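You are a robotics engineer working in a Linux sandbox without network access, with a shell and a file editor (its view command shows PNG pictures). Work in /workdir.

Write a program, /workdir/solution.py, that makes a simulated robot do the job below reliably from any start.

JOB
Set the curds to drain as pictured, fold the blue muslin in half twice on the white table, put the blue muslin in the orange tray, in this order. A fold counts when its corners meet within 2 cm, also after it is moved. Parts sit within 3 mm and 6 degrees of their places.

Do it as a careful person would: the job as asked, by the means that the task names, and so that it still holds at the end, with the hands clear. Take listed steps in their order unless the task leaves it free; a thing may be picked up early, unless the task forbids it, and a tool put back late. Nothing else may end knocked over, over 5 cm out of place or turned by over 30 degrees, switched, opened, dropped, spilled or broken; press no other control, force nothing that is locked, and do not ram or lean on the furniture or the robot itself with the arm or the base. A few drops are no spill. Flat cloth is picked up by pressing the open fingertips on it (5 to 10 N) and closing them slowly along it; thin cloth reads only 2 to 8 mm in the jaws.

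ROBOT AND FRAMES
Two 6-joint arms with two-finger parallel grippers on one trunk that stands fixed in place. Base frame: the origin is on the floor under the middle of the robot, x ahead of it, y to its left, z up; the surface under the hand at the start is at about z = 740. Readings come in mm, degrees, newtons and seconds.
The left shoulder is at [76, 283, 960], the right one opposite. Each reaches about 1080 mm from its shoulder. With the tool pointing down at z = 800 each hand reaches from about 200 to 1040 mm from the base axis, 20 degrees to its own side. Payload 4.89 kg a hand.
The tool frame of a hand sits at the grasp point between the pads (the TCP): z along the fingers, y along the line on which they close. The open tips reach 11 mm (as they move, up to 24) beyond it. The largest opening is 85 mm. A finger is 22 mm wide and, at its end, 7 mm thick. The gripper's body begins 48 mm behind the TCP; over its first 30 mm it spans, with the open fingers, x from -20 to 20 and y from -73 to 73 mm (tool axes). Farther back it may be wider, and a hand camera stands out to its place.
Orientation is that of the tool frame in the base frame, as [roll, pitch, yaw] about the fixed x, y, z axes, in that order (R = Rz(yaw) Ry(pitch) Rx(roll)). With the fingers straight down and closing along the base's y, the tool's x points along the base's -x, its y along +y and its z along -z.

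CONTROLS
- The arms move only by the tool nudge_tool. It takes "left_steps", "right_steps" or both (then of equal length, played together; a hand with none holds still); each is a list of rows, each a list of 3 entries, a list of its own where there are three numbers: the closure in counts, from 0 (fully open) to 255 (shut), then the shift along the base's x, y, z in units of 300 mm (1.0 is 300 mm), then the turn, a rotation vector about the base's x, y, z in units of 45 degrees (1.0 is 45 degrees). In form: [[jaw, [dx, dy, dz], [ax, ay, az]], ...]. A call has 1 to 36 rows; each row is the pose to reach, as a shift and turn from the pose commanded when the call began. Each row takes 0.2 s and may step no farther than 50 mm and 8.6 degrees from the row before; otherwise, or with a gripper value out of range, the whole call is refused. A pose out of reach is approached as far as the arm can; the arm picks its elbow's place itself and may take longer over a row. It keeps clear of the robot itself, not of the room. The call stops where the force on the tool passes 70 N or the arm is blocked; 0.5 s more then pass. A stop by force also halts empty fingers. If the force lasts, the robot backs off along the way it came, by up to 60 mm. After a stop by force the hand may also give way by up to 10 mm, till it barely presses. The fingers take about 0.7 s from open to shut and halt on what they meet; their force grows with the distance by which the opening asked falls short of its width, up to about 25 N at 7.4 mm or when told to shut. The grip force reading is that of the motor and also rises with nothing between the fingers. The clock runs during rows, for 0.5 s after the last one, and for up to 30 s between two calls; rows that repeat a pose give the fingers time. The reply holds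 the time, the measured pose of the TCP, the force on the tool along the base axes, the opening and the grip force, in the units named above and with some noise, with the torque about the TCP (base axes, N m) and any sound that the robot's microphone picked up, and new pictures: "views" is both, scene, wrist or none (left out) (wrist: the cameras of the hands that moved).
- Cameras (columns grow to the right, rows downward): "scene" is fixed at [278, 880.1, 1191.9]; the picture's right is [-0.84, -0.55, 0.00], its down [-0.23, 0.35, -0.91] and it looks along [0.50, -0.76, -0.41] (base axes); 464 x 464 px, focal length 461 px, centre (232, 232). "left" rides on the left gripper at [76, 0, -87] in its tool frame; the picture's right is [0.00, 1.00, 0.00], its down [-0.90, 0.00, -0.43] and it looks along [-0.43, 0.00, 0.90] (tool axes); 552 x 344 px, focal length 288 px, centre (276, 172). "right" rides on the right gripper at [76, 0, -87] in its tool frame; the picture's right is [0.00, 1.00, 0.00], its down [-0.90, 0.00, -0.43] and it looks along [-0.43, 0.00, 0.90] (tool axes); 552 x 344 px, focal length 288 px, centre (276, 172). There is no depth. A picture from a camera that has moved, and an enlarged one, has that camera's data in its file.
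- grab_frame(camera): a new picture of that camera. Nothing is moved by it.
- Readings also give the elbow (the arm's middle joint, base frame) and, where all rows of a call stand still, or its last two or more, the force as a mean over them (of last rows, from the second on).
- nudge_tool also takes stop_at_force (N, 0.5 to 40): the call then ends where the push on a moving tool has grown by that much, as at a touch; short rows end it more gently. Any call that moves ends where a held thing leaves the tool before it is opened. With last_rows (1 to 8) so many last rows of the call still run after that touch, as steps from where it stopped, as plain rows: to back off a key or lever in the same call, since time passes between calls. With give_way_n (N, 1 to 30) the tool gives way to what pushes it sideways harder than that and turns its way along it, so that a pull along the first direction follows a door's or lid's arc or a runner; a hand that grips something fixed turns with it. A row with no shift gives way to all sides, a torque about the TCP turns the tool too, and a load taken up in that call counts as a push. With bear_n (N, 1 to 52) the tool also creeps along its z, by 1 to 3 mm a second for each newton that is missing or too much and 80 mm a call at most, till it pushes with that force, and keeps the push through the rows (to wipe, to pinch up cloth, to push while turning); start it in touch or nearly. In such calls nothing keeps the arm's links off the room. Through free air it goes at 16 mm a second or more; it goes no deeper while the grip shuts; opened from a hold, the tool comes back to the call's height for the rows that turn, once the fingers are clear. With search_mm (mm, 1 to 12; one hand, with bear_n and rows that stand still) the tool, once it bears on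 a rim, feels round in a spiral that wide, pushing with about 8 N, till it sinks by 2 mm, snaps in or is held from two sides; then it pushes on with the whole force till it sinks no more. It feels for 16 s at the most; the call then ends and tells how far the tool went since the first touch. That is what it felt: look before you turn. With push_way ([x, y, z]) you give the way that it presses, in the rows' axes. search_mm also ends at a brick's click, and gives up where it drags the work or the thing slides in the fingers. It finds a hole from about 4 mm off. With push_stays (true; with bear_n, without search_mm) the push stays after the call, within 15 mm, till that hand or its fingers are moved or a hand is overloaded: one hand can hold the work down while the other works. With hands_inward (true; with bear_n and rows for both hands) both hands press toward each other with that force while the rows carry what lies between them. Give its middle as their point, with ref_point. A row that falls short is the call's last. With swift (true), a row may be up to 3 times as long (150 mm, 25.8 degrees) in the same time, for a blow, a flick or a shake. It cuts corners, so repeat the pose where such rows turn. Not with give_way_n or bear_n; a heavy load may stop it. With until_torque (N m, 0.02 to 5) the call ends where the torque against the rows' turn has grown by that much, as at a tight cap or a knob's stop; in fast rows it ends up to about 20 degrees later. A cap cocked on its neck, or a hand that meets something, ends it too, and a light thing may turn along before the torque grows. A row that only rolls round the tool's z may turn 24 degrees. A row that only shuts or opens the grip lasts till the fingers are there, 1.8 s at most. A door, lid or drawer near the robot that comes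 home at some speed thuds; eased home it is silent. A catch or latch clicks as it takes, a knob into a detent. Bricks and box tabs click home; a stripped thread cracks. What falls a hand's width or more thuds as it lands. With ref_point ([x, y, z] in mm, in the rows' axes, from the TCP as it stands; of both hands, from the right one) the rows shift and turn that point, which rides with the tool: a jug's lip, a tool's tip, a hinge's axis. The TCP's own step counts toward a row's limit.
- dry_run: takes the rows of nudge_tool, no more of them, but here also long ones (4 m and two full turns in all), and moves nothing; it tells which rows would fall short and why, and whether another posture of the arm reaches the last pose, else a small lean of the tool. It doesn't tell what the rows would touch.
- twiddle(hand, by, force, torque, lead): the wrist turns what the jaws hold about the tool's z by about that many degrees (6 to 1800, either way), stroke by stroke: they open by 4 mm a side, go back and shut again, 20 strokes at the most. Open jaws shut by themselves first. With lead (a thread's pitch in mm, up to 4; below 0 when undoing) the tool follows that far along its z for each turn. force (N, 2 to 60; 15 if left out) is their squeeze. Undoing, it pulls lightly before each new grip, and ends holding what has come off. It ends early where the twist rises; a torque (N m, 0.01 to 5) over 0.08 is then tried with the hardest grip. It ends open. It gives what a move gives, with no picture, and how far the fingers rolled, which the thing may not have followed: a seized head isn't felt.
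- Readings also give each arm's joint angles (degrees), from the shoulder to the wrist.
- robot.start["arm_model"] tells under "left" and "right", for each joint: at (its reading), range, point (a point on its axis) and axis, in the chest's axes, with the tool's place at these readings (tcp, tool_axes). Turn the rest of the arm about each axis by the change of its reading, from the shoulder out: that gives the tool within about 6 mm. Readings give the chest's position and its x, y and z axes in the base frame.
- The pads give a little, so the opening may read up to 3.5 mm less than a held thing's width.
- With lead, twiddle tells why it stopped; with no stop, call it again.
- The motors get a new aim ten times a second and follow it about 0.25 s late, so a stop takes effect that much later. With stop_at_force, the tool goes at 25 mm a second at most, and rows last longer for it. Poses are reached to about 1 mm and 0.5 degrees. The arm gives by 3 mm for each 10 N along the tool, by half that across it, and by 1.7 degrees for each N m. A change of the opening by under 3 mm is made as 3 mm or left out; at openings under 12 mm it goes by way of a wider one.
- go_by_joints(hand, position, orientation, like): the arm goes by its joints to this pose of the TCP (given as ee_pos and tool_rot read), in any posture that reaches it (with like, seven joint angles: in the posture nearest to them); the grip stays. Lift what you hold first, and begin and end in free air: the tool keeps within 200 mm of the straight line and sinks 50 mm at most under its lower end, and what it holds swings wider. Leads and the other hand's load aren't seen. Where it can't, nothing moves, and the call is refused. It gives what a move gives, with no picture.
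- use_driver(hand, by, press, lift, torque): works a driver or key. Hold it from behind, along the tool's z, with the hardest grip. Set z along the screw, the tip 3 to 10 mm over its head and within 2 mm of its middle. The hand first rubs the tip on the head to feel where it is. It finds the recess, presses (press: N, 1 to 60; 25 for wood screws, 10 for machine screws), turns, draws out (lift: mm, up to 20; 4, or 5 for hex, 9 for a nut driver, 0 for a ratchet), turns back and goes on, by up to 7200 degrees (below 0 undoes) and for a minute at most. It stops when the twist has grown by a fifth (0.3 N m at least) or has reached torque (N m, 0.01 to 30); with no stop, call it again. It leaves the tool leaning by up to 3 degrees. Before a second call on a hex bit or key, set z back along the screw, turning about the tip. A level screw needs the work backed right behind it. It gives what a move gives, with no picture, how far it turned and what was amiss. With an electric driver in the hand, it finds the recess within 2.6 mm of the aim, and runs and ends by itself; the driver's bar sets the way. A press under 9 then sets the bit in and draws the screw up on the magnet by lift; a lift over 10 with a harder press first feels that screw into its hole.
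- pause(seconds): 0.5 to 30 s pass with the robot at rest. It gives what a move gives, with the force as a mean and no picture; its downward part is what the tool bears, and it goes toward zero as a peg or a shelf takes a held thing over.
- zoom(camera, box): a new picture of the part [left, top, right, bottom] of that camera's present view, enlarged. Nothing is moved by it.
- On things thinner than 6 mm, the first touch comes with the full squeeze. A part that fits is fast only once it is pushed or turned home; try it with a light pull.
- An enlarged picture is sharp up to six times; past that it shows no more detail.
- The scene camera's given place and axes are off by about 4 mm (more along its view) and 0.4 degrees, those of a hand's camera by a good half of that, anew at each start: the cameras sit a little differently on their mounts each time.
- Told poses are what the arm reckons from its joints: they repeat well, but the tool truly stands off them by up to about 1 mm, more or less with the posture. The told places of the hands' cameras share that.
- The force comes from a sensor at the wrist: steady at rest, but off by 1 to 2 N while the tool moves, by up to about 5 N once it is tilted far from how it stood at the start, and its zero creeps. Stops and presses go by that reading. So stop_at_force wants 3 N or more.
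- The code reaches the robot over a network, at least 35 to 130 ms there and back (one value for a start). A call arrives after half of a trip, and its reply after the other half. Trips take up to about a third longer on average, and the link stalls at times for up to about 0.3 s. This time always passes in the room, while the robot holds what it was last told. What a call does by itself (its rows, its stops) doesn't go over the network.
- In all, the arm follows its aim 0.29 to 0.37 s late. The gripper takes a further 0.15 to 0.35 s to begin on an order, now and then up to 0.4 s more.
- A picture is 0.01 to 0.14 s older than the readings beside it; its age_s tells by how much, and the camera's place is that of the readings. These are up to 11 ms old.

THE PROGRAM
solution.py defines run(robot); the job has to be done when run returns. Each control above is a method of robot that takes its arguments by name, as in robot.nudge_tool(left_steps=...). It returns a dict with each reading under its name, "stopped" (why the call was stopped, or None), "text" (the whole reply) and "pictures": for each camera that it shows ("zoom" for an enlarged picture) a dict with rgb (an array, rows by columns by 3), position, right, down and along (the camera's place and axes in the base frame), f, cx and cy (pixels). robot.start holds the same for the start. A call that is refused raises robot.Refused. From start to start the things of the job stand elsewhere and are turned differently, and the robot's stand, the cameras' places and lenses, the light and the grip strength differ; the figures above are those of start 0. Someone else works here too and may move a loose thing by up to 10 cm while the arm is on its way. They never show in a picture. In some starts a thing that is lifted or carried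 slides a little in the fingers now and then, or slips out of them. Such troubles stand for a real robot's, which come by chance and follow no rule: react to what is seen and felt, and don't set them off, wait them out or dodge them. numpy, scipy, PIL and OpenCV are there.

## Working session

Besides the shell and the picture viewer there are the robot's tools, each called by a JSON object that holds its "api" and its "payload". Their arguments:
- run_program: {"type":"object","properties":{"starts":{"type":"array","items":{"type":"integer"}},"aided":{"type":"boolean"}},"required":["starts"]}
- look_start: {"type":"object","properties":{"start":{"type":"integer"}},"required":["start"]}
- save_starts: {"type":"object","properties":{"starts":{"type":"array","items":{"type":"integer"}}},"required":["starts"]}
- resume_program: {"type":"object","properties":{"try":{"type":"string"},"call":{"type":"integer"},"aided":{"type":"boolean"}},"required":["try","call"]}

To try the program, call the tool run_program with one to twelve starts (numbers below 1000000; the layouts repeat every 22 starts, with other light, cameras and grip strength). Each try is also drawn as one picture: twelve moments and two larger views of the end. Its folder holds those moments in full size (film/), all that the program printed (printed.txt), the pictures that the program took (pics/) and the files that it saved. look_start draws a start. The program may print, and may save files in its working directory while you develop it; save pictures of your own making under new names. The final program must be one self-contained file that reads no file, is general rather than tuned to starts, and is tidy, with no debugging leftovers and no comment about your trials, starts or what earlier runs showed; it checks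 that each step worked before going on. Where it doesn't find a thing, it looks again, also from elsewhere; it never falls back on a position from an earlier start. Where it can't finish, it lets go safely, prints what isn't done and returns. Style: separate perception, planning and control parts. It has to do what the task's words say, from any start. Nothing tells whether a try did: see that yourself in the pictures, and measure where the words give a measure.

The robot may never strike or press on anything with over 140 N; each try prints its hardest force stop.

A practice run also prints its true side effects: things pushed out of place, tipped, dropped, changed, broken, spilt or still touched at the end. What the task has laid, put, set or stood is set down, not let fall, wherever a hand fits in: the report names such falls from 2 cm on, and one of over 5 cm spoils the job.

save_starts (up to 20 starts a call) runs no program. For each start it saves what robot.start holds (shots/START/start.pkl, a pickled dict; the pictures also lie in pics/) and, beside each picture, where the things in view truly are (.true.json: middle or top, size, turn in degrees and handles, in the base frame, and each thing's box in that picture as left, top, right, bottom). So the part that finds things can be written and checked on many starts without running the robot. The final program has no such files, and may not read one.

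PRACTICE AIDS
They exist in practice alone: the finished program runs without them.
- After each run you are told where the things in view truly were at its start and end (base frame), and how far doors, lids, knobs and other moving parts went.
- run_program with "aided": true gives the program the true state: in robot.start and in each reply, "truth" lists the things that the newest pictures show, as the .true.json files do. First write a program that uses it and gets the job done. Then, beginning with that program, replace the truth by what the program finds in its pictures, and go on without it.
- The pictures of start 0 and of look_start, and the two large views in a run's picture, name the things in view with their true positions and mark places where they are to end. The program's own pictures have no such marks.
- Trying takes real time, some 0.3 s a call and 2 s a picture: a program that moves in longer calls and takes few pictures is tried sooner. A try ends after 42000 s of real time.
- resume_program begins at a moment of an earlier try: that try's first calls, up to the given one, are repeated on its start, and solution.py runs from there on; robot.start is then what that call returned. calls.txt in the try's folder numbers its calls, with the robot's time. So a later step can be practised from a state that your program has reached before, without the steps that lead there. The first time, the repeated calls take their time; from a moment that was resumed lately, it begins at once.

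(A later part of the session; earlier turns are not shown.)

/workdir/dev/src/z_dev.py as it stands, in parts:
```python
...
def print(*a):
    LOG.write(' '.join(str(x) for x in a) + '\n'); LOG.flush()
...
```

{"api": "run_program", "payload": {"starts": [0,1,2,3,4,5,6,7,8,9,10,11], "aided": true}}

```text
start 0: the program ran to its end; ended at 104 s after 54 calls; force stops 0; side effects: wj muslin is still touched; picture: runs/023_start0/film.png
truly, at the start (base frame, mm): green curd mould middle [851.0, 190.0, 770.0], turned -96.0 degrees; stemmed follower middle [787.0, 323.0, 770.0], turned -85.0 degrees; ring weight middle [772.0, 421.0, 750.0], turned -90.0 degrees; yellow curd mould middle [937.0, 199.0, 770.0], turned -91.0 degrees; stemmed follower middle [772.0, 215.0, 770.0], turned -78.0 degrees; ring weight middle [865.0, 404.0, 750.0], turned -60.0 degrees; red curd mould middle [652.0, 107.0, 770.0], turned -90.0 degrees; stemmed follower middle [888.0, 331.0, 770.0], turned -89.0 degrees; ring weight middle [954.0, 401.0, 750.0], turned -82.0 degrees; pressing bar middle [679.0, 297.0, 746.0], turned -73.0 degrees; blue muslin middle [836.0, -121.0, 740.0], its own corners [[681.0, 38.0, 741.0], [678.0, -265.0, 741.0], [982.0, -273.0, 741.0], [984.0, 29.0, 742.0]], 100% lying open; white table top [950.0, -70.0, 740.0], turned -90.0 degrees; cloth tray top [800.0, -436.0, 744.0], turned -72.0 degrees; orange tray middle [800.0, -436.0, 755.0], turned -72.0 degrees
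truly, at the end (base frame, mm): green curd mould middle [851.0, 190.0, 770.0], turned -96.0 degrees; stemmed follower middle [787.0, 323.0, 770.0], turned -85.0 degrees; ring weight middle [772.0, 421.0, 750.0], turned -90.0 degrees; yellow curd mould middle [937.0, 199.0, 770.0], turned -91.0 degrees; stemmed follower middle [772.0, 215.0, 770.0], turned -78.0 degrees; ring weight middle [865.0, 404.0, 750.0], turned -60.0 degrees; red curd mould middle [652.0, 107.0, 770.0], turned -90.0 degrees; stemmed follower middle [888.0, 331.0, 770.0], turned -89.0 degrees; ring weight middle [954.0, 401.0, 750.0], turned -82.0 degrees; pressing bar middle [679.0, 297.0, 746.0], turned -73.0 degrees; blue muslin middle [653.0, -213.0, 746.0], its own corners [[580.0, -268.0, 763.0], [579.0, -262.0, 739.0], [582.0, -267.0, 732.0], [584.0, -269.0, 761.0]], 25% lying open; white table top [950.0, -70.0, 740.0], turned -90.0 degrees; cloth tray top [800.0, -436.0, 744.0], turned -72.0 degrees; orange tray middle [800.0, -436.0, 755.0], turned -72.0 degrees

start 1: the program ran to its end; ended at 135 s after 72 calls; force stops 0; side effects: none; picture: runs/023_start1/film.png
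truly, at the start (base frame, mm): green curd mould middle [849.0, 198.0, 770.0], turned -85.0 degrees; stemmed follower middle [720.0, 286.0, 770.0], turned -89.0 degrees; ring weight middle [759.0, 383.0, 750.0], turned -80.0 degrees; yellow curd mould middle [942.0, 202.0, 770.0], turned -111.0 degrees; stemmed follower middle [790.0, 273.0, 770.0], turned -89.0 degrees; ring weight middle [845.0, 362.0, 750.0], turned -90.0 degrees; red curd mould middle [758.0, 185.0, 770.0], turned -64.0 degrees; stemmed follower middle [916.0, 291.0, 770.0], turned -80.0 degrees; ring weight middle [954.0, 367.0, 750.0], turned -109.0 degrees; pressing bar middle [657.0, 266.0, 746.0], turned -92.0 degrees; blue muslin middle [836.0, -121.0, 740.0], its own corners [[681.0, 38.0, 741.0], [678.0, -265.0, 741.0], [982.0, -273.0, 741.0], [984.0, 29.0, 742.0]], 100% lying open; white table top [950.0, -70.0, 740.0], turned -90.0 degrees; cloth tray top [919.0, -432.0, 744.0], turned -94.0 degrees
truly, at the end (base frame, mm): green curd mould middle [849.0, 198.0, 770.0], turned -85.0 degrees; stemmed follower middle [720.0, 286.0, 770.0], turned -89.0 degrees; ring weight middle [759.0, 383.0, 750.0], turned -80.0 degrees; yellow curd mould middle [942.0, 202.0, 770.0], turned -111.0 degrees; stemmed follower middle [790.0, 273.0, 770.0], turned -89.0 degrees; ring weight middle [845.0, 362.0, 750.0], turned -90.0 degrees; red curd mould middle [758.0, 185.0, 770.0], turned -64.0 degrees; stemmed follower middle [916.0, 291.0, 770.0], turned -80.0 degrees; ring weight middle [954.0, 367.0, 750.0], turned -109.0 degrees; pressing bar middle [657.0, 266.0, 746.0], turned -92.0 degrees; blue muslin middle [908.0, -414.0, 748.0], its own corners [[852.0, -501.0, 746.0], [850.0,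 -490.0, 745.0], [853.0, -491.0, 745.0], [858.0, -494.0, 749.0]], 27% lying open; white table top [950.0, -70.0, 740.0], turned -90.0 degrees; cloth tray top [918.0, -433.0, 744.0], turned -94.0 degrees; orange tray middle [918.0, -433.0, 755.0], turned -94.0 degrees

start 2: the program ran to its end; ended at 135 s after 72 calls; force stops 0; side effects: none; picture: runs/023_start2/film.png
truly, at the start (base frame, mm): green curd mould middle [851.0, 185.0, 770.0], turned -101.0 degrees; stemmed follower middle [767.0, 240.0, 770.0], turned -111.0 degrees; ring weight middle [766.0, 361.0, 750.0], turned -80.0 degrees; yellow curd mould middle [939.0, 213.0, 770.0], turned -82.0 degrees; stemmed follower middle [842.0, 299.0, 770.0], turned -86.0 degrees; ring weight middle [844.0, 393.0, 750.0], turned -66.0 degrees; red curd mould middle [676.0, 99.0, 770.0], turned -75.0 degrees; stemmed follower middle [952.0, 295.0, 770.0], turned -97.0 degrees; ring weight middle [936.0, 370.0, 750.0], turned -78.0 degrees; pressing bar middle [689.0, 309.0, 746.0], turned -84.0 degrees; blue muslin middle [836.0, -121.0, 740.0], its own corners [[681.0, 38.0, 741.0], [678.0, -265.0, 741.0], [982.0, -273.0, 741.0], [984.0, 29.0, 742.0]], 100% lying open; white table top [950.0, -70.0, 740.0], turned -90.0 degrees; cloth tray top [947.0, -468.0, 744.0], turned -124.0 degrees
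truly, at the end (base frame, mm): green curd mould middle [851.0, 185.0, 770.0], turned -101.0 degrees; stemmed follower middle [767.0, 240.0, 770.0], turned -111.0 degrees; ring weight middle [766.0, 361.0, 750.0], turned -80.0 degrees; yellow curd mould middle [939.0, 213.0, 770.0], turned -82.0 degrees; stemmed follower middle [842.0, 299.0, 770.0], turned -86.0 degrees; ring weight middle [844.0, 393.0, 750.0], turned -66.0 degrees; red curd mould middle [676.0, 99.0, 770.0], turned -75.0 degrees; stemmed follower middle [952.0, 295.0, 770.0], turned -97.0 degrees; ring weight middle [936.0, 370.0, 750.0], turned -78.0 degrees; pressing bar middle [689.0, 309.0, 746.0], turned -84.0 degrees; blue muslin middle [939.0, -448.0, 748.0], its own corners [[850.0, -496.0, 746.0], [851.0, -484.0, 746.0], [851.0, -486.0, 745.0], [857.0, -495.0, 749.0]], 27% lying open; white table top [950.0, -70.0, 740.0], turned -90.0 degrees; cloth tray top [941.0, -470.0, 744.0], turned -124.0 degrees; orange tray middle [941.0, -470.0, 755.0], turned -124.0 degrees

start 3: the program ran to its end; ended at 140 s after 72 calls; force stops 0; side effects: none; picture: runs/023_start3/film.png
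truly, at the start (base frame, mm): green curd mould middle [847.0, 181.0, 770.0], turned -78.0 degrees; stemmed follower middle [749.0, 284.0, 770.0], turned -84.0 degrees; ring weight middle [766.0, 387.0, 750.0], turned -63.0 degrees; yellow curd mould middle [938.0, 202.0, 770.0], turned -104.0 degrees; stemmed follower middle [874.0, 311.0, 770.0], turned -86.0 degrees; ring weight middle [855.0, 408.0, 750.0], turned -119.0 degrees; red curd mould middle [752.0, 192.0, 770.0], turned -90.0 degrees; stemmed follower middle [1021.0, 283.0, 770.0], turned -80.0 degrees; ring weight middle [956.0, 383.0, 750.0], turned -77.0 degrees; pressing bar middle [682.0, 245.0, 746.0], turned -85.0 degrees; blue muslin middle [836.0, -121.0, 740.0], its own corners [[681.0, 38.0, 741.0], [678.0, -265.0, 741.0], [982.0, -273.0, 741.0], [984.0, 29.0, 742.0]], 100% lying open; white table top [950.0, -70.0, 740.0], turned -90.0 degrees; cloth tray top [867.0, -447.0, 744.0], turned -114.0 degrees; old wedge middle [717.0, 764.0, 752.0], turned 10.0 degrees; mustard portion middle [600.0, 765.0, 752.0], turned -90.0 degrees
truly, at the end (base frame, mm): green curd mould middle [847.0, 181.0, 770.0], turned -78.0 degrees; stemmed follower middle [749.0, 284.0, 770.0], turned -84.0 degrees; ring weight middle [766.0, 387.0, 750.0], turned -63.0 degrees; yellow curd mould middle [938.0, 202.0, 770.0], turned -104.0 degrees; stemmed follower middle [874.0, 311.0, 770.0], turned -86.0 degrees; ring weight middle [855.0, 408.0, 750.0], turned -119.0 degrees; red curd mould middle [752.0, 192.0, 770.0], turned -90.0 degrees; stemmed follower middle [1021.0, 283.0, 770.0], turned -80.0 degrees; ring weight middle [956.0, 383.0, 750.0], turned -77.0 degrees; pressing bar middle [682.0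, 245.0, 746.0], turned -85.0 degrees; blue muslin middle [866.0, -424.0, 748.0], its own corners [[787.0, -489.0, 747.0], [790.0, -484.0, 746.0], [789.0, -488.0, 745.0], [795.0, -483.0, 749.0]], 27% lying open; white table top [950.0, -70.0, 740.0], turned -90.0 degrees; cloth tray top [867.0, -447.0, 744.0], turned -114.0 degrees; orange tray middle [867.0, -447.0, 755.0], turned -114.0 degrees

start 4: the program ran to its end; ended at 137 s after 72 calls; force stops 0; side effects: none; picture: runs/023_start4/film.png
truly, at the start (base frame, mm): green curd mould middle [850.0, 182.0, 770.0], turned -93.0 degrees; stemmed follower middle [752.0, 331.0, 770.0], turned -62.0 degrees; ring weight middle [841.0, 433.0, 750.0], turned -109.0 degrees; yellow curd mould middle [941.0, 187.0, 770.0], turned -105.0 degrees; stemmed follower middle [855.0, 262.0, 770.0], turned -91.0 degrees; ring weight middle [864.0, 361.0, 750.0], turned -74.0 degrees; red curd mould middle [765.0, 194.0, 770.0], turned -88.0 degrees; stemmed follower middle [945.0, 280.0, 770.0], turned -70.0 degrees; ring weight middle [970.0, 400.0, 750.0], turned -108.0 degrees; pressing bar middle [661.0, 228.0, 746.0], turned -76.0 degrees; blue muslin middle [836.0, -121.0, 740.0], its own corners [[681.0, 38.0, 741.0], [678.0, -265.0, 741.0], [982.0, -273.0, 741.0], [984.0, 30.0, 742.0]], 100% lying open; white table top [950.0, -70.0, 740.0], turned -90.0 degrees; cloth tray top [872.0, -462.0, 744.0], turned -65.0 degrees
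truly, at the end (base frame, mm): green curd mould middle [850.0, 182.0, 770.0], turned -93.0 degrees; stemmed follower middle [752.0, 331.0, 770.0], turned -62.0 degrees; ring weight middle [841.0, 433.0, 750.0], turned -109.0 degrees; yellow curd mould middle [941.0, 187.0, 770.0], turned -105.0 degrees; stemmed follower middle [855.0, 262.0, 770.0], turned -91.0 degrees; ring weight middle [864.0, 361.0, 750.0], turned -74.0 degrees; red curd mould middle [765.0, 194.0, 770.0], turned -88.0 degrees; stemmed follower middle [945.0, 280.0, 770.0], turned -70.0 degrees; ring weight middle [970.0, 400.0, 750.0], turned -108.0 degrees; pressing bar middle [661.0, 228.0, 746.0], turned -76.0 degrees; blue muslin middle [856.0, -448.0, 749.0], its own corners [[843.0, -540.0, 746.0], [842.0, -541.0, 745.0], [844.0, -541.0, 745.0], [862.0, -544.0, 746.0]], 26% lying open; white table top [950.0, -70.0, 740.0], turned -90.0 degrees; cloth tray top [872.0, -462.0, 744.0], turned -65.0 degrees; orange tray middle [872.0, -462.0, 755.0], turned -65.0 degrees

start 5: the program ran to its end; ended at 141 s after 72 calls; force stops 0; side effects: none; picture: runs/023_start5/film.png
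truly, at the start (base frame, mm): green curd mould middle [851.0, 174.0, 770.0], turned -85.0 degrees; stemmed follower middle [766.0, 305.0, 770.0], turned -88.0 degrees; ring weight middle [817.0, 431.0, 750.0], turned -87.0 degrees; yellow curd mould middle [956.0, 181.0, 770.0], turned -68.0 degrees; stemmed follower middle [853.0, 277.0, 770.0], turned -88.0 degrees; ring weight middle [877.0, 357.0, 750.0], turned -95.0 degrees; red curd mould middle [756.0, 189.0, 770.0], turned -116.0 degrees; stemmed follower middle [937.0, 280.0, 770.0], turned -80.0 degrees; ring weight middle [957.0, 356.0, 750.0], turned -86.0 degrees; pressing bar middle [651.0, 303.0, 746.0], turned -95.0 degrees; blue muslin middle [836.0, -121.0, 740.0], its own corners [[681.0, 38.0, 741.0], [678.0, -265.0, 741.0], [982.0, -273.0, 741.0], [984.0, 29.0, 742.0]], 100% lying open; white table top [950.0, -70.0, 740.0], turned -90.0 degrees; cloth tray top [883.0, -441.0, 744.0], turned -122.0 degrees; orange tray middle [883.0, -441.0, 755.0], turned -122.0 degrees
truly, at the end (base frame, mm): green curd mould middle [851.0, 174.0, 770.0], turned -85.0 degrees; stemmed follower middle [766.0, 305.0, 770.0], turned -88.0 degrees; ring weight middle [817.0, 431.0, 750.0], turned -87.0 degrees; yellow curd mould middle [956.0, 181.0, 770.0], turned -68.0 degrees; stemmed follower middle [853.0, 277.0, 770.0], turned -88.0 degrees; ring weight middle [877.0, 357.0, 750.0], turned -95.0 degrees; red curd mould middle [756.0, 189.0, 770.0], turned -116.0 degrees; stemmed follower middle [937.0, 280.0, 770.0], turned -80.0 degrees; ring weight middle [957.0, 356.0, 750.0], turned -86.0 degrees; pressing bar middle [651.0, 303.0, 746.0], turned -95.0 degrees; blue muslin middle [874.0,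 -427.0, 749.0], its own corners [[785.0, -479.0, 746.0], [792.0, -471.0, 745.0], [792.0, -475.0, 745.0], [789.0, -474.0, 749.0]], 27% lying open; white table top [950.0, -70.0, 740.0], turned -90.0 degrees; cloth tray top [866.0, -444.0, 744.0], turned -122.0 degrees; orange tray middle [866.0, -444.0, 755.0], turned -122.0 degrees

start 6: the program ran to its end; ended at 132 s after 72 calls; force stops 0; side effects: none; picture: runs/023_start6/film.png
truly, at the start (base frame, mm): green curd mould middle [840.0, 195.0, 770.0], turned -87.0 degrees; stemmed follower middle [778.0, 302.0, 770.0], turned -106.0 degrees; ring weight middle [783.0, 402.0, 750.0], turned -92.0 degrees; yellow curd mould middle [949.0, 184.0, 770.0], turned -100.0 degrees; stemmed follower middle [878.0, 339.0, 770.0], turned -91.0 degrees; ring weight middle [867.0, 416.0, 750.0], turned -71.0 degrees; red curd mould middle [761.0, 195.0, 770.0], turned -80.0 degrees; stemmed follower middle [938.0, 259.0, 770.0], turned -90.0 degrees; ring weight middle [962.0, 377.0, 750.0], turned -114.0 degrees; pressing bar middle [661.0, 225.0, 746.0], turned -87.0 degrees; blue muslin middle [836.0, -121.0, 740.0], its own corners [[681.0, 38.0, 741.0], [678.0, -265.0, 741.0], [982.0, -273.0, 741.0], [984.0, 29.0, 742.0]], 100% lying open; white table top [950.0, -70.0, 740.0], turned -90.0 degrees; cloth tray top [820.0, -440.0, 744.0], turned -105.0 degrees; mustard portion middle [600.0, 765.0, 752.0], turned -90.0 degrees
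truly, at the end (base frame, mm): green curd mould middle [840.0, 195.0, 770.0], turned -87.0 degrees; stemmed follower middle [778.0, 302.0, 770.0], turned -106.0 degrees; ring weight middle [783.0, 402.0, 750.0], turned -92.0 degrees; yellow curd mould middle [949.0, 184.0, 770.0], turned -100.0 degrees; stemmed follower middle [878.0, 339.0, 770.0], turned -91.0 degrees; ring weight middle [867.0, 416.0, 750.0], turned -71.0 degrees; red curd mould middle [761.0, 195.0, 770.0], turned -80.0 degrees; stemmed follower middle [938.0, 259.0, 770.0], turned -90.0 degrees; ring weight middle [962.0, 377.0, 750.0], turned -114.0 degrees; pressing bar middle [661.0, 225.0, 746.0], turned -87.0 degrees; blue muslin middle [815.0, -422.0, 748.0], its own corners [[741.0, -497.0, 745.0], [733.0, -473.0, 745.0], [735.0, -474.0, 745.0], [748.0, -492.0, 748.0]], 28% lying open; white table top [950.0, -70.0, 740.0], turned -90.0 degrees; cloth tray top [807.0, -446.0, 744.0], turned -105.0 degrees; orange tray middle [807.0, -446.0, 755.0], turned -105.0 degrees

start 7: the program ran to its end; ended at 131 s after 72 calls; force stops 0; side effects: none; picture: runs/023_start7/film.png
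truly, at the start (base frame, mm): green curd mould middle [847.0, 216.0, 770.0], turned -88.0 degrees; stemmed follower middle [755.0, 280.0, 770.0], turned -100.0 degrees; ring weight middle [864.0, 441.0, 750.0], turned -77.0 degrees; yellow curd mould middle [936.0, 212.0, 770.0], turned -105.0 degrees; stemmed follower middle [857.0, 341.0, 770.0], turned -81.0 degrees; ring weight middle [756.0, 361.0, 750.0], turned -81.0 degrees; red curd mould middle [660.0, 95.0, 770.0], turned -75.0 degrees; stemmed follower middle [1011.0, 325.0, 770.0], turned -99.0 degrees; ring weight middle [921.0, 378.0, 750.0], turned -90.0 degrees; pressing bar middle [686.0, 258.0, 746.0], turned -93.0 degrees; blue muslin middle [836.0, -121.0, 740.0], its own corners [[681.0, 38.0, 741.0], [678.0, -265.0, 741.0], [982.0, -273.0, 741.0], [984.0, 29.0, 742.0]], 100% lying open; white table top [950.0, -70.0, 740.0], turned -90.0 degrees; cloth tray top [937.0, -432.0, 744.0], turned -76.0 degrees
truly, at the end (base frame, mm): green curd mould middle [847.0, 216.0, 770.0], turned -88.0 degrees; stemmed follower middle [755.0, 280.0, 770.0], turned -100.0 degrees; ring weight middle [864.0, 441.0, 750.0], turned -77.0 degrees; yellow curd mould middle [936.0, 212.0, 770.0], turned -105.0 degrees; stemmed follower middle [857.0, 341.0, 770.0], turned -81.0 degrees; ring weight middle [756.0, 361.0, 750.0], turned -81.0 degrees; red curd mould middle [660.0, 95.0, 770.0], turned -75.0 degrees; stemmed follower middle [1011.0, 325.0, 770.0], turned -99.0 degrees; ring weight middle [921.0, 378.0, 750.0], turned -90.0 degrees; pressing bar middle [686.0, 258.0, 746.0], turned -93.0 degrees; blue muslin middle [913.0, -421.0, 750.0], its own corners [[890.0, -519.0, 747.0], [888.0,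 -514.0, 746.0], [891.0, -519.0, 745.0], [886.0, -509.0, 750.0]], 26% lying open; white table top [950.0, -70.0, 740.0], turned -90.0 degrees; cloth tray top [932.0, -440.0, 744.0], turned -78.0 degrees; orange tray middle [932.0, -440.0, 755.0], turned -78.0 degrees

start 8: the program ran to its end; ended at 131 s after 72 calls; force stops 0; side effects: none; picture: runs/023_start8/film.png
truly, at the start (base frame, mm): green curd mould middle [840.0, 215.0, 770.0], turned -90.0 degrees; stemmed follower middle [771.0, 309.0, 770.0], turned -79.0 degrees; ring weight middle [791.0, 405.0, 750.0], turned -107.0 degrees; yellow curd mould middle [938.0, 185.0, 770.0], turned -110.0 degrees; stemmed follower middle [854.0, 304.0, 770.0], turned -89.0 degrees; ring weight middle [855.0, 388.0, 750.0], turned -91.0 degrees; red curd mould middle [752.0, 208.0, 770.0], turned -106.0 degrees; stemmed follower middle [962.0, 296.0, 770.0], turned -91.0 degrees; ring weight middle [929.0, 385.0, 750.0], turned -115.0 degrees; pressing bar middle [666.0, 274.0, 746.0], turned -93.0 degrees; blue muslin middle [836.0, -121.0, 740.0], its own corners [[681.0, 38.0, 741.0], [678.0, -265.0, 741.0], [982.0, -273.0, 741.0], [984.0, 29.0, 742.0]], 100% lying open; white table top [950.0, -70.0, 740.0], turned -90.0 degrees; cloth tray top [786.0, -426.0, 744.0], turned -103.0 degrees; old wedge middle [717.0, 764.0, 752.0], turned 10.0 degrees
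truly, at the end (base frame, mm): green curd mould middle [840.0, 215.0, 770.0], turned -90.0 degrees; stemmed follower middle [771.0, 309.0, 770.0], turned -79.0 degrees; ring weight middle [791.0, 405.0, 750.0], turned -107.0 degrees; yellow curd mould middle [938.0, 185.0, 770.0], turned -110.0 degrees; stemmed follower middle [854.0, 304.0, 770.0], turned -89.0 degrees; ring weight middle [855.0, 388.0, 750.0], turned -91.0 degrees; red curd mould middle [752.0, 208.0, 770.0], turned -106.0 degrees; stemmed follower middle [962.0, 296.0, 770.0], turned -91.0 degrees; ring weight middle [929.0, 385.0, 750.0], turned -115.0 degrees; pressing bar middle [666.0, 274.0, 746.0], turned -93.0 degrees; blue muslin middle [778.0, -410.0, 751.0], its own corners [[717.0, -491.0, 745.0], [715.0, -479.0, 745.0], [719.0, -480.0, 745.0], [722.0, -483.0, 750.0]], 25% lying open; white table top [950.0, -70.0, 740.0], turned -90.0 degrees; cloth tray top [786.0, -426.0, 744.0], turned -103.0 degrees; orange tray middle [786.0, -426.0, 755.0], turned -103.0 degrees

start 9: the program ran to its end; ended at 133 s after 72 calls; force stops 0; side effects: none; picture: runs/023_start9/film.png
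truly, at the start (base frame, mm): green curd mould middle [847.0, 211.0, 770.0], turned -101.0 degrees; stemmed follower middle [758.0, 229.0, 770.0], turned -94.0 degrees; ring weight middle [883.0, 439.0, 750.0], turned -85.0 degrees; yellow curd mould middle [959.0, 184.0, 770.0], turned -78.0 degrees; stemmed follower middle [819.0, 326.0, 770.0], turned -100.0 degrees; ring weight middle [807.0, 405.0, 750.0], turned -82.0 degrees; red curd mould middle [663.0, 91.0, 770.0], turned -89.0 degrees; stemmed follower middle [960.0, 285.0, 770.0], turned -85.0 degrees; ring weight middle [920.0, 363.0, 750.0], turned -70.0 degrees; pressing bar middle [657.0, 274.0, 746.0], turned -100.0 degrees; blue muslin middle [836.0, -121.0, 740.0], its own corners [[681.0, 38.0, 741.0], [678.0, -265.0, 741.0], [982.0, -273.0, 741.0], [984.0, 29.0, 742.0]], 100% lying open; white table top [950.0, -70.0, 740.0], turned -90.0 degrees; cloth tray top [873.0, -448.0, 744.0], turned -76.0 degrees; mustard portion middle [600.0, 765.0, 752.0], turned -90.0 degrees
truly, at the end (base frame, mm): green curd mould middle [847.0, 211.0, 770.0], turned -101.0 degrees; stemmed follower middle [758.0, 229.0, 770.0], turned -94.0 degrees; ring weight middle [883.0, 439.0, 750.0], turned -85.0 degrees; yellow curd mould middle [959.0, 184.0, 770.0], turned -78.0 degrees; stemmed follower middle [819.0, 326.0, 770.0], turned -100.0 degrees; ring weight middle [807.0, 405.0, 750.0], turned -82.0 degrees; red curd mould middle [663.0, 91.0, 770.0], turned -89.0 degrees; stemmed follower middle [960.0, 285.0, 770.0], turned -85.0 degrees; ring weight middle [920.0, 363.0, 750.0], turned -70.0 degrees; pressing bar middle [657.0, 274.0, 746.0], turned -100.0 degrees; blue muslin middle [860.0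, -426.0, 749.0], its own corners [[837.0, -525.0, 746.0], [833.0, -521.0, 745.0], [838.0, -520.0, 745.0], [835.0, -517.0, 749.0]], 26% lying open; white table top [950.0, -70.0, 740.0], turned -90.0 degrees; cloth tray top [870.0, -451.0, 744.0], turned -76.0 degrees; orange tray middle [870.0, -451.0, 755.0], turned -76.0 degrees

start 10: the program ran to its end; ended at 129 s after 72 calls; force stops 0; side effects: none; picture: runs/023_start10/film.png
truly, at the start (base frame, mm): green curd mould middle [854.0, 186.0, 770.0], turned -90.0 degrees; stemmed follower middle [781.0, 291.0, 770.0], turned -109.0 degrees; ring weight middle [848.0, 442.0, 750.0], turned -80.0 degrees; yellow curd mould middle [950.0, 187.0, 770.0], turned -105.0 degrees; stemmed follower middle [861.0, 289.0, 770.0], turned -99.0 degrees; ring weight middle [783.0, 366.0, 750.0], turned -81.0 degrees; red curd mould middle [755.0, 205.0, 770.0], turned -89.0 degrees; stemmed follower middle [955.0, 281.0, 770.0], turned -83.0 degrees; ring weight middle [957.0, 375.0, 750.0], turned -82.0 degrees; pressing bar middle [634.0, 242.0, 746.0], turned -91.0 degrees; blue muslin middle [836.0, -121.0, 740.0], its own corners [[681.0, 38.0, 741.0], [678.0, -265.0, 741.0], [982.0, -273.0, 741.0], [984.0, 29.0, 742.0]], 100% lying open; white table top [950.0, -70.0, 740.0], turned -90.0 degrees; cloth tray top [800.0, -442.0, 744.0], turned -120.0 degrees
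truly, at the end (base frame, mm): green curd mould middle [854.0, 186.0, 770.0], turned -90.0 degrees; stemmed follower middle [781.0, 291.0, 770.0], turned -109.0 degrees; ring weight middle [848.0, 442.0, 750.0], turned -80.0 degrees; yellow curd mould middle [950.0, 187.0, 770.0], turned -105.0 degrees; stemmed follower middle [861.0, 289.0, 770.0], turned -99.0 degrees; ring weight middle [783.0, 366.0, 750.0], turned -81.0 degrees; red curd mould middle [755.0, 205.0, 770.0], turned -89.0 degrees; stemmed follower middle [955.0, 281.0, 770.0], turned -83.0 degrees; ring weight middle [957.0, 375.0, 750.0], turned -82.0 degrees; pressing bar middle [634.0, 242.0, 746.0], turned -91.0 degrees; blue muslin middle [794.0, -427.0, 749.0], its own corners [[713.0, -469.0, 746.0], [710.0, -468.0, 745.0], [710.0, -470.0, 745.0], [715.0, -479.0, 748.0]], 26% lying open; white table top [950.0, -70.0, 740.0], turned -90.0 degrees; cloth tray top [800.0, -442.0, 744.0], turned -120.0 degrees; orange tray middle [800.0, -442.0, 755.0], turned -120.0 degrees

start 11: the program ran to its end; ended at 134 s after 76 calls; force stops 0; side effects: none; picture: runs/023_start11/film.png
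truly, at the start (base frame, mm): green curd mould middle [847.0, 177.0, 770.0], turned -102.0 degrees; stemmed follower middle [771.0, 298.0, 770.0], turned -83.0 degrees; ring weight middle [823.0, 436.0, 750.0], turned -67.0 degrees; yellow curd mould middle [931.0, 188.0, 770.0], turned -95.0 degrees; stemmed follower middle [854.0, 266.0, 770.0], turned -86.0 degrees; ring weight middle [760.0, 368.0, 750.0], turned -81.0 degrees; red curd mould middle [752.0, 218.0, 770.0], turned -98.0 degrees; stemmed follower middle [957.0, 306.0, 770.0], turned -71.0 degrees; ring weight middle [950.0, 411.0, 750.0], turned -82.0 degrees; pressing bar middle [665.0, 287.0, 746.0], turned -103.0 degrees; blue muslin middle [836.0, -121.0, 740.0], its own corners [[681.0, 38.0, 741.0], [678.0, -265.0, 741.0], [982.0, -273.0, 741.0], [984.0, 29.0, 742.0]], 100% lying open; white table top [950.0, -70.0, 740.0], turned -90.0 degrees; cloth tray top [846.0, -437.0, 744.0], turned -125.0 degrees
truly, at the end (base frame, mm): green curd mould middle [847.0, 177.0, 770.0], turned -102.0 degrees; stemmed follower middle [771.0, 298.0, 770.0], turned -83.0 degrees; ring weight middle [823.0, 436.0, 750.0], turned -67.0 degrees; yellow curd mould middle [931.0, 188.0, 770.0], turned -95.0 degrees; stemmed follower middle [854.0, 266.0, 770.0], turned -86.0 degrees; ring weight middle [760.0, 368.0, 750.0], turned -81.0 degrees; red curd mould middle [752.0, 218.0, 770.0], turned -98.0 degrees; stemmed follower middle [957.0, 306.0, 770.0], turned -71.0 degrees; ring weight middle [950.0, 411.0, 750.0], turned -82.0 degrees; pressing bar middle [665.0, 287.0, 746.0], turned -103.0 degrees; blue muslin middle [845.0, -422.0, 749.0], its own corners [[759.0, -451.0, 747.0], [754.0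, -458.0, 745.0], [754.0, -462.0, 745.0], [763.0, -464.0, 748.0]], 26% lying open; white table top [950.0, -70.0, 740.0], turned -90.0 degrees; cloth tray top [839.0, -437.0, 744.0], turned -125.0 degrees; orange tray middle [839.0, -437.0, 755.0], turned -125.0 degrees
```

```bash
cd /workdir; python3 dev/st.py 023 pinchB,mid,arc,open,fold2,clamp4,hang,laid,gape,end; grep -n '^#' runs/023_start0/log.txt | tail -6; tail -5 runs/023_start0/log.txt
```

```text
63:#49 95.8 left [717.3, -149.7, 844.4] [-173.2, -0.4, -179.9] F [-12.3, -0.9, 2.0] w 2.0 25.2  
64:#49 95.8 right [575.1, -169.8, 859.4] [138.9, 48.5, 131.0] F [8.8, 2.3, -5.4] w 2.0 24.5  
69:#52 98.8 left [714.9, -212.4, 777.1] [-164.8, 0.0, 180.0] F [-15.5, -5.7, 1.4] w 2.0 24.7  
70:#52 98.8 right [574.6, -256.6, 769.5] [119.7, -0.3, 90.6] F [12.4, 6.4, -2.2] w 2.4 24.9  
74:#53 101.7 left [709.3, -215.4, 776.2] [-164.7, -0.9, 179.9] F [-1.3, 0.4, 0.3] w 29.9 0.0  
76:#54 104.2 left [682.5, -89.0, 955.1] [179.7, 1.9, -180.0] F [-0.6, 0.4, 0.1] w 85.1 0.0  
                         ^^^^^^^^^^^^^^^^^^^^^^^^^^^^^^^^^^^^^^^^^^^^^^^^^^^^^^^^^^^^^^^^^^^
  File "solution.py", line 737, in move
    raise Mishap(stopped)
<run_path>.Mishap: the left hand fell short
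Traceback (most recent call last):
  File "/workdir/dev/st.py", line 16, in <module>
    elif tag in('clampA','pinchB'): out.append('%s B+%s w%s'%(tag,f((B-B1)[:2]),w[tag=='clampA']))
                                                                       ^^
NameError: name 'B1' is not defined. Did you mean: 'B'?
```

```bash
cd /workdir; python3 dev/st.py 023 fold1,pinchB,mid,arc,open,fold2,clamp4,hang,laid,gape,end; grep FLAT runs/023_start0/log.txt runs/022_start11/log.txt runs/023_start1/log.txt; grep -n '^#5[45]' runs/023_start1/log.txt; tail -3 runs/023_start0/calls.txt | cut -c1-1500
```

```text
0: {arc=a, rolls=(82, 62, 30, -3, -30, -58, -80, -87, -90)} | fold1 A(-12,34,0) B(-19,-268,-5) dA(-3,7,1) dB(-2,6,4) | pinchB B+(3,0) w2.4 | B+(4,-4) | B+(4,-4) | B+(0,3) | arc *28* e(4,-2,25) | <<run_path>.Mishap: the left hand fell short>
1: {arc=e} | fold1 A(-12,36,0) B(-19,-266,-4) dA(-5,6,1) dB(0,5,5) | pinchB B+(4,0) w8.7 | B+(4,-2) | B+(4,-2) | B+(0,2) | arc *28* e(6,-4,24) | open *25* e(6,-6,22) | fold2 *13* e(4,-8,6) B(-25,-8) dA(-3,-3,-5) dB(0,4,5) | clamp4 *13* e(2,-10,4) w4.1 | hang *14* e(4,-8,6) w3.2 | laid *13* e(4,-10,2) | gape *13* e(4,-9,3) | end *11* e(4,-7,2) top768 | TRAYMOVED
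2: {arc=f} | fold1 A(-12,35,0) B(-17,-268,-4) dA(-4,6,1) dB(-2,5,4) | pinchB B+(2,3) w3.6 | B+(-1,4) | B+(-1,4) | B+(-3,7) | arc *29* e(10,-8,24) | open *23* e(6,-7,19) | fold2 *13* e(4,-8,6) B(-20,-5) dA(-3,-4,-6) dB(-1,3,4) | clamp4 *14* e(4,-10,3) w4.0 | hang *12* e(0,-10,2) w2.8 | laid *12* e(0,-10,1) | gape *12* e(0,-12,1) | end *13* e(2,-10,2) top766 | TRAYMOVED
3: {arc=e, rolls=(82, 62, 30, -3, -30, -58, -80, -87, -90)} | fold1 A(-12,32,0) B(-17,-270,-4) dA(-4,7,1) dB(-2,6,3) | pinchB B+(2,2) w8.0 | B+(4,-8) | B+(4,-8) | B+(4,-7) | arc *25* e(3,4,23) | open *20* e(2,4,18) | fold2 *10* e(1,2,4) B(-14,-5) dA(-2,-4,-7) dB(-2,5,0) | clamp4 *5* e(-1,0,2) w3.6 | hang *7* e(1,1,1) w2.8 | laid *5* e(0,0,2) | gape *8* e(1,0,2) | end *10* e(2,0,2) top773
4: {arc=f, rolls=(82, 62, 30, -3, -30, -58, -80, -87, -90)} | fold1 A(-12,36,0) B(-18,-267,-4) dA(-4,5,1) dB(-1,4,5) | pinchB B+(3,4) w2.3 | B+(0,5) | B+(0,6) | B+(0,4) | arc *29* e(7,-8,24) | open *25* e(4,-8,20) | fold2 *16* e(3,-8,8) B(-20,-4) dA(-10,6,0) dB(0,3,5) | clamp4 *16* e(0,-8,2) w4.4 | hang *16* e(6,-3,2) w3.2 | laid *16* e(4,-4,2) | gape *19* e(8,-4,0) | end *20* e(10,-1,1) top770
5: {arc=e, trail=45} | fold1 A(-13,35,0) B(-18,-268,-4) dA(-4,6,1) dB(-1,5,5) | pinchB B+(3,1) w7.2 | B+(4,-4) | B+(4,-4) | B+(4,-4) | arc *28* e(4,4,24) | open *22* e(-1,0,19) | fold2 *14* e(-2,0,10) B(-18,-4) dA(-5,0,-4) dB(-2,5,5) | clamp4 *11* e(-4,-4,6) w3.6 | hang *9* e(0,-2,6) w3.2 | laid *10* e(-4,-3,6) | gape *12* e(-4,-3,8) | end *11* e(-5,-4,2) top779 | TRAYMOVED
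6: {arc=f, trail=45, last=52} | fold1 A(-12,33,0) B(-17,-270,-4) dA(-4,6,1) dB(-2,6,4) | pinchB B+(3,2) w7.6 | B+(-4,8) | B+(-4,8) | B+(-8,14) | arc *31* e(14,-14,24) | open *33* e(12,-20,22) | fold2 *27* e(12,-21,4) B(-29,-8) dA(-3,-2,-7) dB(-2,4,4) | clamp4 *28* e(8,-24,2) w3.2 | hang *28* e(8,-24,4) w2.9 | laid *27* e(6,-24,0) | gape *29* e(6,-26,-1) | end *25* e(10,-21,2) top769 | TRAYMOVED
7: {arc=e, rolls=(82, 62, 30, -3, -30, -58, -80, -87, -90), drop=9} | fold1 A(-12,34,0) B(-17,-269,-4) dA(-4,7,1) dB(-2,6,4) | pinchB B+(3,2) w7.5 | B+(4,-7) | B+(4,-8) | B+(2,-4) | arc *28* e(4,4,24) | open *26* e(2,4,20) | fold2 *13* e(0,2,5) B(-17,-6) dA(-1,-8,-6) dB(-2,5,2) | clamp4 *8* e(-1,1,2) w3.1 | hang *8* e(-1,2,0) w3.1 | laid *8* e(0,2,2) | gape *11* e(-1,2,4) | end *12* e(-2,2,3) top775 | TRAYMOVED
8: {arc=f, rolls=(82, 62, 30, -3, -30, -58, -80, -87, -90), drop=9, trail=30} | fold1 A(-12,36,0) B(-18,-266,-4) dA(-5,6,1) dB(-1,5,5) | pinchB B+(2,0) w2.0 | B+(1,-1) | B+(2,-1) | B+(0,3) | arc *28* e(5,-2,24) | open *28* e(6,-6,24) | fold2 *14* e(4,-8,6) B(-24,-8) dA(-3,-3,-8) dB(-1,4,4) | clamp4 *14* e(2,-10,4) w4.1 | hang *14* e(4,-9,4) w3.2 | laid *13* e(2,-9,4) | gape *14* e(2,-10,3) | end *12* e(2,-8,2) top782
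9: {arc=e, gape=14, trail=45, last=52} | fold1 A(-13,35,0) B(-18,-268,-4) dA(-4,6,1) dB(-1,5,5) | pinchB B+(3,1) w8.1 | B+(4,-4) | B+(3,-4) | B+(0,0) | arc *29* e(6,3,24) | open *27* e(5,2,22) | fold2 *14* e(2,2,6) B(-20,-7) dA(-1,-7,-6) dB(-3,5,4) | clamp4 *8* e(-1,0,3) w3.7 | hang *8* e(0,1,2) w3.3 | laid *8* e(-1,0,2) | gape *9* e(0,0,4) | end *9* e(0,0,2) top784 | TRAYMOVED
10: {arc=f, gape=14} | fold1 A(-11,34,0) B(-16,-268,-4) dA(-4,5,2) dB(-1,5,3) | pinchB B+(2,0) w8.0 | B+(-2,2) | B+(-2,2) | B+(-3,2) | arc *30* e(10,-4,26) | open *31* e(8,-4,24) | fold2 *16* e(5,-3,10) B(-22,-7) dA(-4,6,-3) dB(-2,4,4) | clamp4 *12* e(2,-6,2) w4.4 | hang *12* e(2,-6,0) w3.6 | laid *14* e(1,-6,0) | gape *12* e(0,-6,2) | end *12* e(4,-5,2) top772
11: {arc=a, rolls=(82, 62, 30, -3, -30, -58, -80, -87, -90), trail=45, drop=16} | fold1 A(-12,34,0) B(-16,-269,-4) dA(-4,6,1) dB(-1,6,5) | pinchB B+(3,0) w8.0 | B+(2,-8) | B+(2,-8) | B+(-6,-6) | arc *29* e(12,4,24) | open *24* e(6,2,20) | fold2 *21* e(7,2,15) B(-24,-6) dA(-7,4,-2) dB(-1,5,4) | clamp4 *12* e(2,2,0) w4.8 | hang *12* e(2,0,-4) w3.5 | laid *12* e(4,0,-2) | gape *12* e(2,0,1) | end *14* e(7,2,2) top771 | TRAYMOVED
runs/023_start0/log.txt:FLAT Edge(origin=array([601.,   0., 740.]), yaw=0.016397370642460947) [  80.8   37.2   78.7 -263.   378.7 -269.9  383.3   29.1] {'left': array([232.9,  24. ,   0. ]), 'right': array([ 227.6, -268.2,    0. ])}
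runs/022_start11/log.txt:FLAT Edge(origin=array([600.9,   0. , 740. ]), yaw=0.270250948302306) [  81.    34.9   79.1 -264.8  378.1 -273.   381.5   25.5] {'left': array([232.6,  20.9,   0. ]), 'right': array([ 227., -271.,    0.])}
runs/023_start1/log.txt:FLAT Edge(origin=array([600.3,   0. , 740. ]), yaw=0.17145564890607254) [  81.6   36.    78.3 -263.9  377.9 -273.4  383.    26.1] {'left': array([233.4,  21.2,   0. ]), 'right': array([ 226.7, -270.5,    0. ])}
77:#54 101.6 left [675.6, -91.5, 954.0] [179.9, 1.0, -179.8] F [-0.2, 0.2, -0.2] w 84.7 0.1  
79:#55 103.0 right [572.0, -255.4, 768.0] [120.2, 0.0, 90.3] F [0.5, 1.8, -0.3] w 15.9 0.1  
52 98.8 s nudge_tool
53 101.7 s nudge_tool
54 104.2 s nudge_tool
```

```bash
cd /workdir; cat dev/pk.py; python3 dev/pk.py 023 "end" 1,3,5,7,8,9
```

```text
import sys; sys.path.insert(0,'/workdir/dev')
from util import *
run,tag=sys.argv[1:3]; ss=[int(x) for x in sys.argv[3].split(',')]; k=int(sys.argv[4]) if len(sys.argv)>4 else -1
ims=[];lab=[]
for s in ss:
    for t in tag.split(','):
        R=[r for r in rec(run,s) if r['tag']==t]
        if R: im=R[k]['pic']['rgb']; f=360/im.shape[1]; ims.append(cv2.resize(im,None,fx=f,fy=f,interpolation=cv2.INTER_AREA)); lab.append('%d %s'%(s,t))
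sheet(ims,4,labels=lab)
```

View /workdir/dev/g.png

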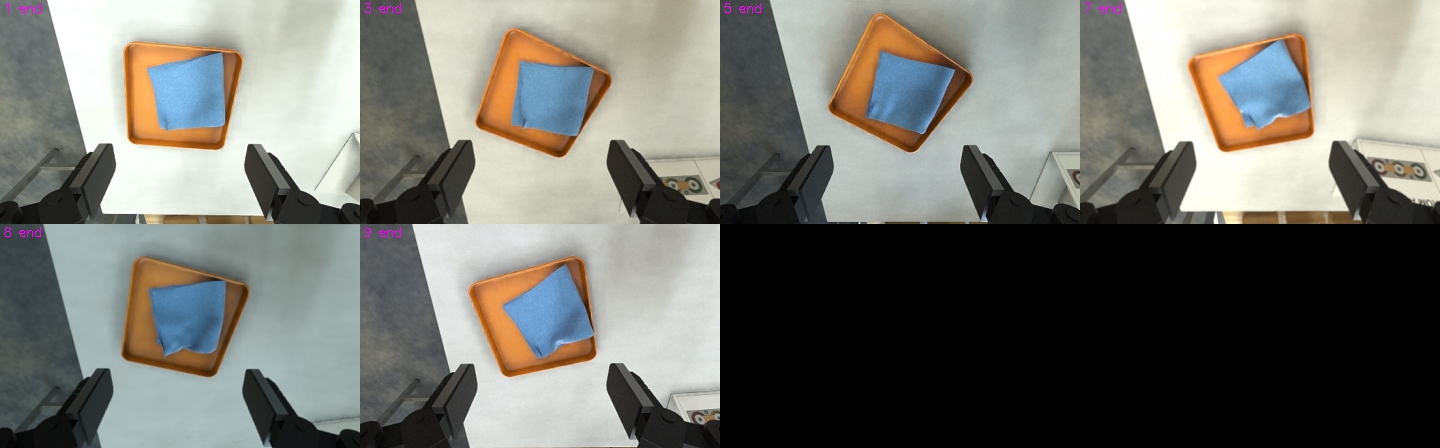

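```bash
cd /workdir; cat > dev/b7.py <<'E'
import sys,glob,re,numpy as np
for d in sorted(glob.glob('/workdir/runs/%s_start*'%sys.argv[1]),key=lambda s:int(s.split('start')[1])):
    L=open(d+'/log.txt').read().splitlines()
    e=[l for l in L if l.startswith('END')]; t=[l for l in L if 'T orange tray' in l]; v=[l for l in L if l.startswith('VAR')][0]
    if not e or not t or 'Box' not in e[0]: continue
    n=[float(x) for x in re.findall(r'-?\d+\.\d*',e[0])]; c=np.array(n[:2]); size=n[3:5]; yaw=n[5]
    m=re.search(r'\[(-?\d+), (-?\d+), \d+\] (\S+)',t[-1]); tc=np.array([float(m[1]),float(m[2])]); ty=float(m[3])
    w=min(ty+45+90*np.arange(-4,5),key=lambda c:abs(c+(110 if sys.argv[1]=='021' else 130))); u=np.array([np.cos(np.radians(w)),np.sin(np.radians(w))])
    print(d.split('start')[1],'way',w,'dyaw %.0f'%((yaw-ty+45)%90-45),'run %.0f side %.0f'%((c-tc)@u,(c-tc)@[-u[1],u[0]]),size,e[0][-8:],v[4:90])
E
for r in 021 022 023; do python3 dev/b7.py $r; echo; done
```

```text
1 way -139.0 dyaw 31 run -50 side -8 [265.4, 121.3] .False_) {'inset1': 6, 'jump': 8}
2 way -79.0 dyaw 14 run 6 side -23 [147.6, 153.0] p.True_) {'inset1': 9, 'jump': 8}
3 way -69.0 dyaw 12 run 2 side -15 [145.9, 159.4] p.True_) {'inset1': 19}
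4 way -110.0 dyaw 10 run 10 side -6 [159.9, 149.8] p.True_) {'inset1': 0, 'drift': 20, 'trail': 0}
5 way -77.0 dyaw 14 run 13 side -9 [152.4, 154.0] p.True_) {'inset1': 6, 'lean1': 25, 'drift': 24}
6 way -151.0 dyaw 7 run 1 side -11 [159.5, 148.9] p.True_) {'inset1': 6, 'sweep': 8, 'trail': 45}
7 way -121.0 dyaw 13 run 5 side -19 [157.4, 157.4] p.True_) {'inset1': 19, 'jump': 8, 'lean1': 25}
8 way -148.0 dyaw 9 run 7 side -6 [160.2, 158.9] p.True_) {'inset1': 3, 'lean1': 40, 'high': 12}
9 way -121.0 dyaw 14 run 0 side -22 [152.7, 148.9] p.True_) {'inset1': 6, 'over': 32, 'drop': 10}
10 way -75.0 dyaw 14 run 12 side -18 [152.0, 151.7] p.True_) {'inset1': 9, 'sweep': 6, 'trail': 0}
11 way -80.0 dyaw 17 run 7 side -14 [145.4, 150.1] p.True_) {'inset1': 6, 'over': 29, 'jump': 8, 'high': 24}

1 way -139.0 dyaw 6 run -11 side -16 [156.1, 160.5] p.True_) {'arc': 'b', 'inset': 10, 'trail': 60, 'drop': 36}
2 way -169.0 dyaw 10 run -3 side -16 [162.0, 161.1] p.True_) {'arc': 'c', 'inset': 10}
3 way -159.0 dyaw 8 run -5 side -12 [163.6, 164.9] p.True_) {'arc': 'd', 'inset': 10, 'gape': 16}
4 way -111.0 dyaw 16 run -13 side -14 [161.0, 144.3] p.True_) {'arc': 'a', 'tilt': 2.5, 'trail': 60, 'drop': 36}
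6 way -150.0 dyaw 11 run -9 side -17 [164.3, 157.2] p.True_) {'arc': 'c', 'tilt': 2.5, 'gape': 16}
7 way -121.0 dyaw 9 run -9 side -20 [163.5, 155.3] p.True_) {'arc': 'd', 'tilt': 2.5, 'trail': 45, 'drop': 24}
8 way -148.0 dyaw 16 run -13 side -11 [158.9, 147.0] p.True_) {'arc': 'a', 'inset': 10, 'tilt': 2.5}
9 way -121.0 dyaw 15 run -13 side -23 [162.6, 150.4] .False_) {'arc': 'b', 'inset': 10, 'tilt': 2.5, 'gape': 16, 'trail': 60, 'drop': 32}
10 way -165.0 dyaw 16 run -5 side -13 [165.2, 162.3] .False_) {'arc': 'c', 'inset': 10, 'tilt': 2.5, 'trail': 45, 'drop': 24}

1 way -139.0 dyaw 13 run -11 side -20 [161.3, 148.3] p.True_) {'arc': 'e'}
2 way -169.0 dyaw 13 run -1 side -21 [159.5, 151.4] p.True_) {'arc': 'f'}
3 way -159.0 dyaw 14 run -7 side -25 [160.6, 156.0] .False_) {'arc': 'e', 'rolls': (82, 62, 30, -3, -30, -58, -80, -87, -90)}
4 way -110.0 dyaw 16 run -11 side -19 [158.3, 146.4] p.True_) {'arc': 'f', 'rolls': (82, 62, 30, -3, -30, -58, -80, -87, -90)}
5 way -167.0 dyaw 16 run -19 side -13 [159.8, 149.4] p.True_) {'arc': 'e', 'trail': 45}
6 way -150.0 dyaw 9 run -20 side -13 [162.1, 154.3] p.True_) {'arc': 'f', 'trail': 45, 'last': 52}
7 way -123.0 dyaw 14 run -7 side -27 [157.0, 153.0] p.True_) {'arc': 'e', 'rolls': (82, 62, 30, -3, -30, -58, -80, -87, -90), 'drop': 9}
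8 way -148.0 dyaw 18 run -10 side -12 [160.9, 147.8] p.True_) {'arc': 'f', 'rolls': (82, 62, 30, -3, -30, -58, -80, -87, -90), 'drop': 9, 'trail': 3
9 way -121.0 dyaw 14 run -19 side -22 [160.9, 147.5] p.True_) {'arc': 'e', 'gape': 14, 'trail': 45, 'last': 52}
10 way -165.0 dyaw 14 run 1 side -18 [161.8, 152.0] p.True_) {'arc': 'f', 'gape': 14}
11 way -170.0 dyaw 13 run -15 side -12 [159.9, 146.0] p.True_) {'arc': 'a', 'rolls': (82, 62, 30, -3, -30, -58, -80, -87, -90), 'trail': 45, 'drop': 
```

```bash
cd /workdir; python3 dev/pk.py 023 "hang" 1,2,3,4,5,7,8,10; cat dev/util.py
```

```text
import json, numpy as np, cv2, glob
from PIL import Image
def loadpic(fn):
    fn=fn.replace('.png','')
    p=json.load(open(fn+'.json'))
    for k in ('position','right','down','along'): p[k]=np.array(p[k],float)
    p['rgb']=np.array(Image.open(fn+'.png').convert('RGB')); return p
def project(pic, P):
    d = np.asarray(P, float) - np.asarray(pic['position'])
    z = d @ np.asarray(pic['along'])
    return np.stack([pic['cx'] + pic['f']*(d@np.asarray(pic['right']))/z, pic['cy'] + pic['f']*(d@np.asarray(pic['down']))/z], -1)
def back(pic,uv,z):
    uv=np.asarray(uv,float)
    d=pic['along']+((uv[...,0:1]-pic['cx'])*pic['right']+(uv[...,1:2]-pic['cy'])*pic['down'])/pic['f']
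    return pic['position']+d*((z-pic['position'][2])/d[...,2:3])
def rect(pic,c,z,half,res):
    n=int(2*half/res); g=(np.arange(n)-(n-1)/2)*res
    X,Y=np.meshgrid(c[0]+g,c[1]+g,indexing='ij')
    uv=project(pic,np.stack([X,Y,np.full_like(X,z)],-1)).astype(np.float32)-0.5
    return cv2.remap(pic['rgb'],uv[...,0],uv[...,1],cv2.INTER_LINEAR)
def lastrun(k=-1): return sorted(glob.glob('/workdir/runs/*'))[k]
import pickle
def rec(run,s):
    R=pickle.load(open('/workdir/runs/%s_start%d/rec.pkl'%(run,s),'rb'))
    for r in R:
        for k in ('position','right','down','along'): r['pic'][k]=np.array(r['pic'][k],float)
    return R
def sheet(ims,cols,out='/workdir/dev/g.png',sc=1.0,labels=None):
    ims=[cv2.resize(np.ascontiguousarray(i),None,fx=sc,fy=sc,interpolation=cv2.INTER_AREA) if sc!=1 else np.ascontiguousarray(i).copy() for i in ims]
    h=max(i.shape[0] for i in ims); w=max(i.shape[1] for i in ims)
    W=np.zeros((h*((len(ims)+cols-1)//cols),w*cols,3),np.uint8)
    for n,i in enumerate(ims):
        if labels: cv2.putText(i,str(labels[n]),(3,12),cv2.FONT_HERSHEY_SIMPLEX,0.42,(255,0,255),1)
        W[h*(n//cols):h*(n//cols)+i.shape[0],w*(n%cols):w*(n%cols)+i.shape[1]]=i
    Image.fromarray(W).save(out)
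```

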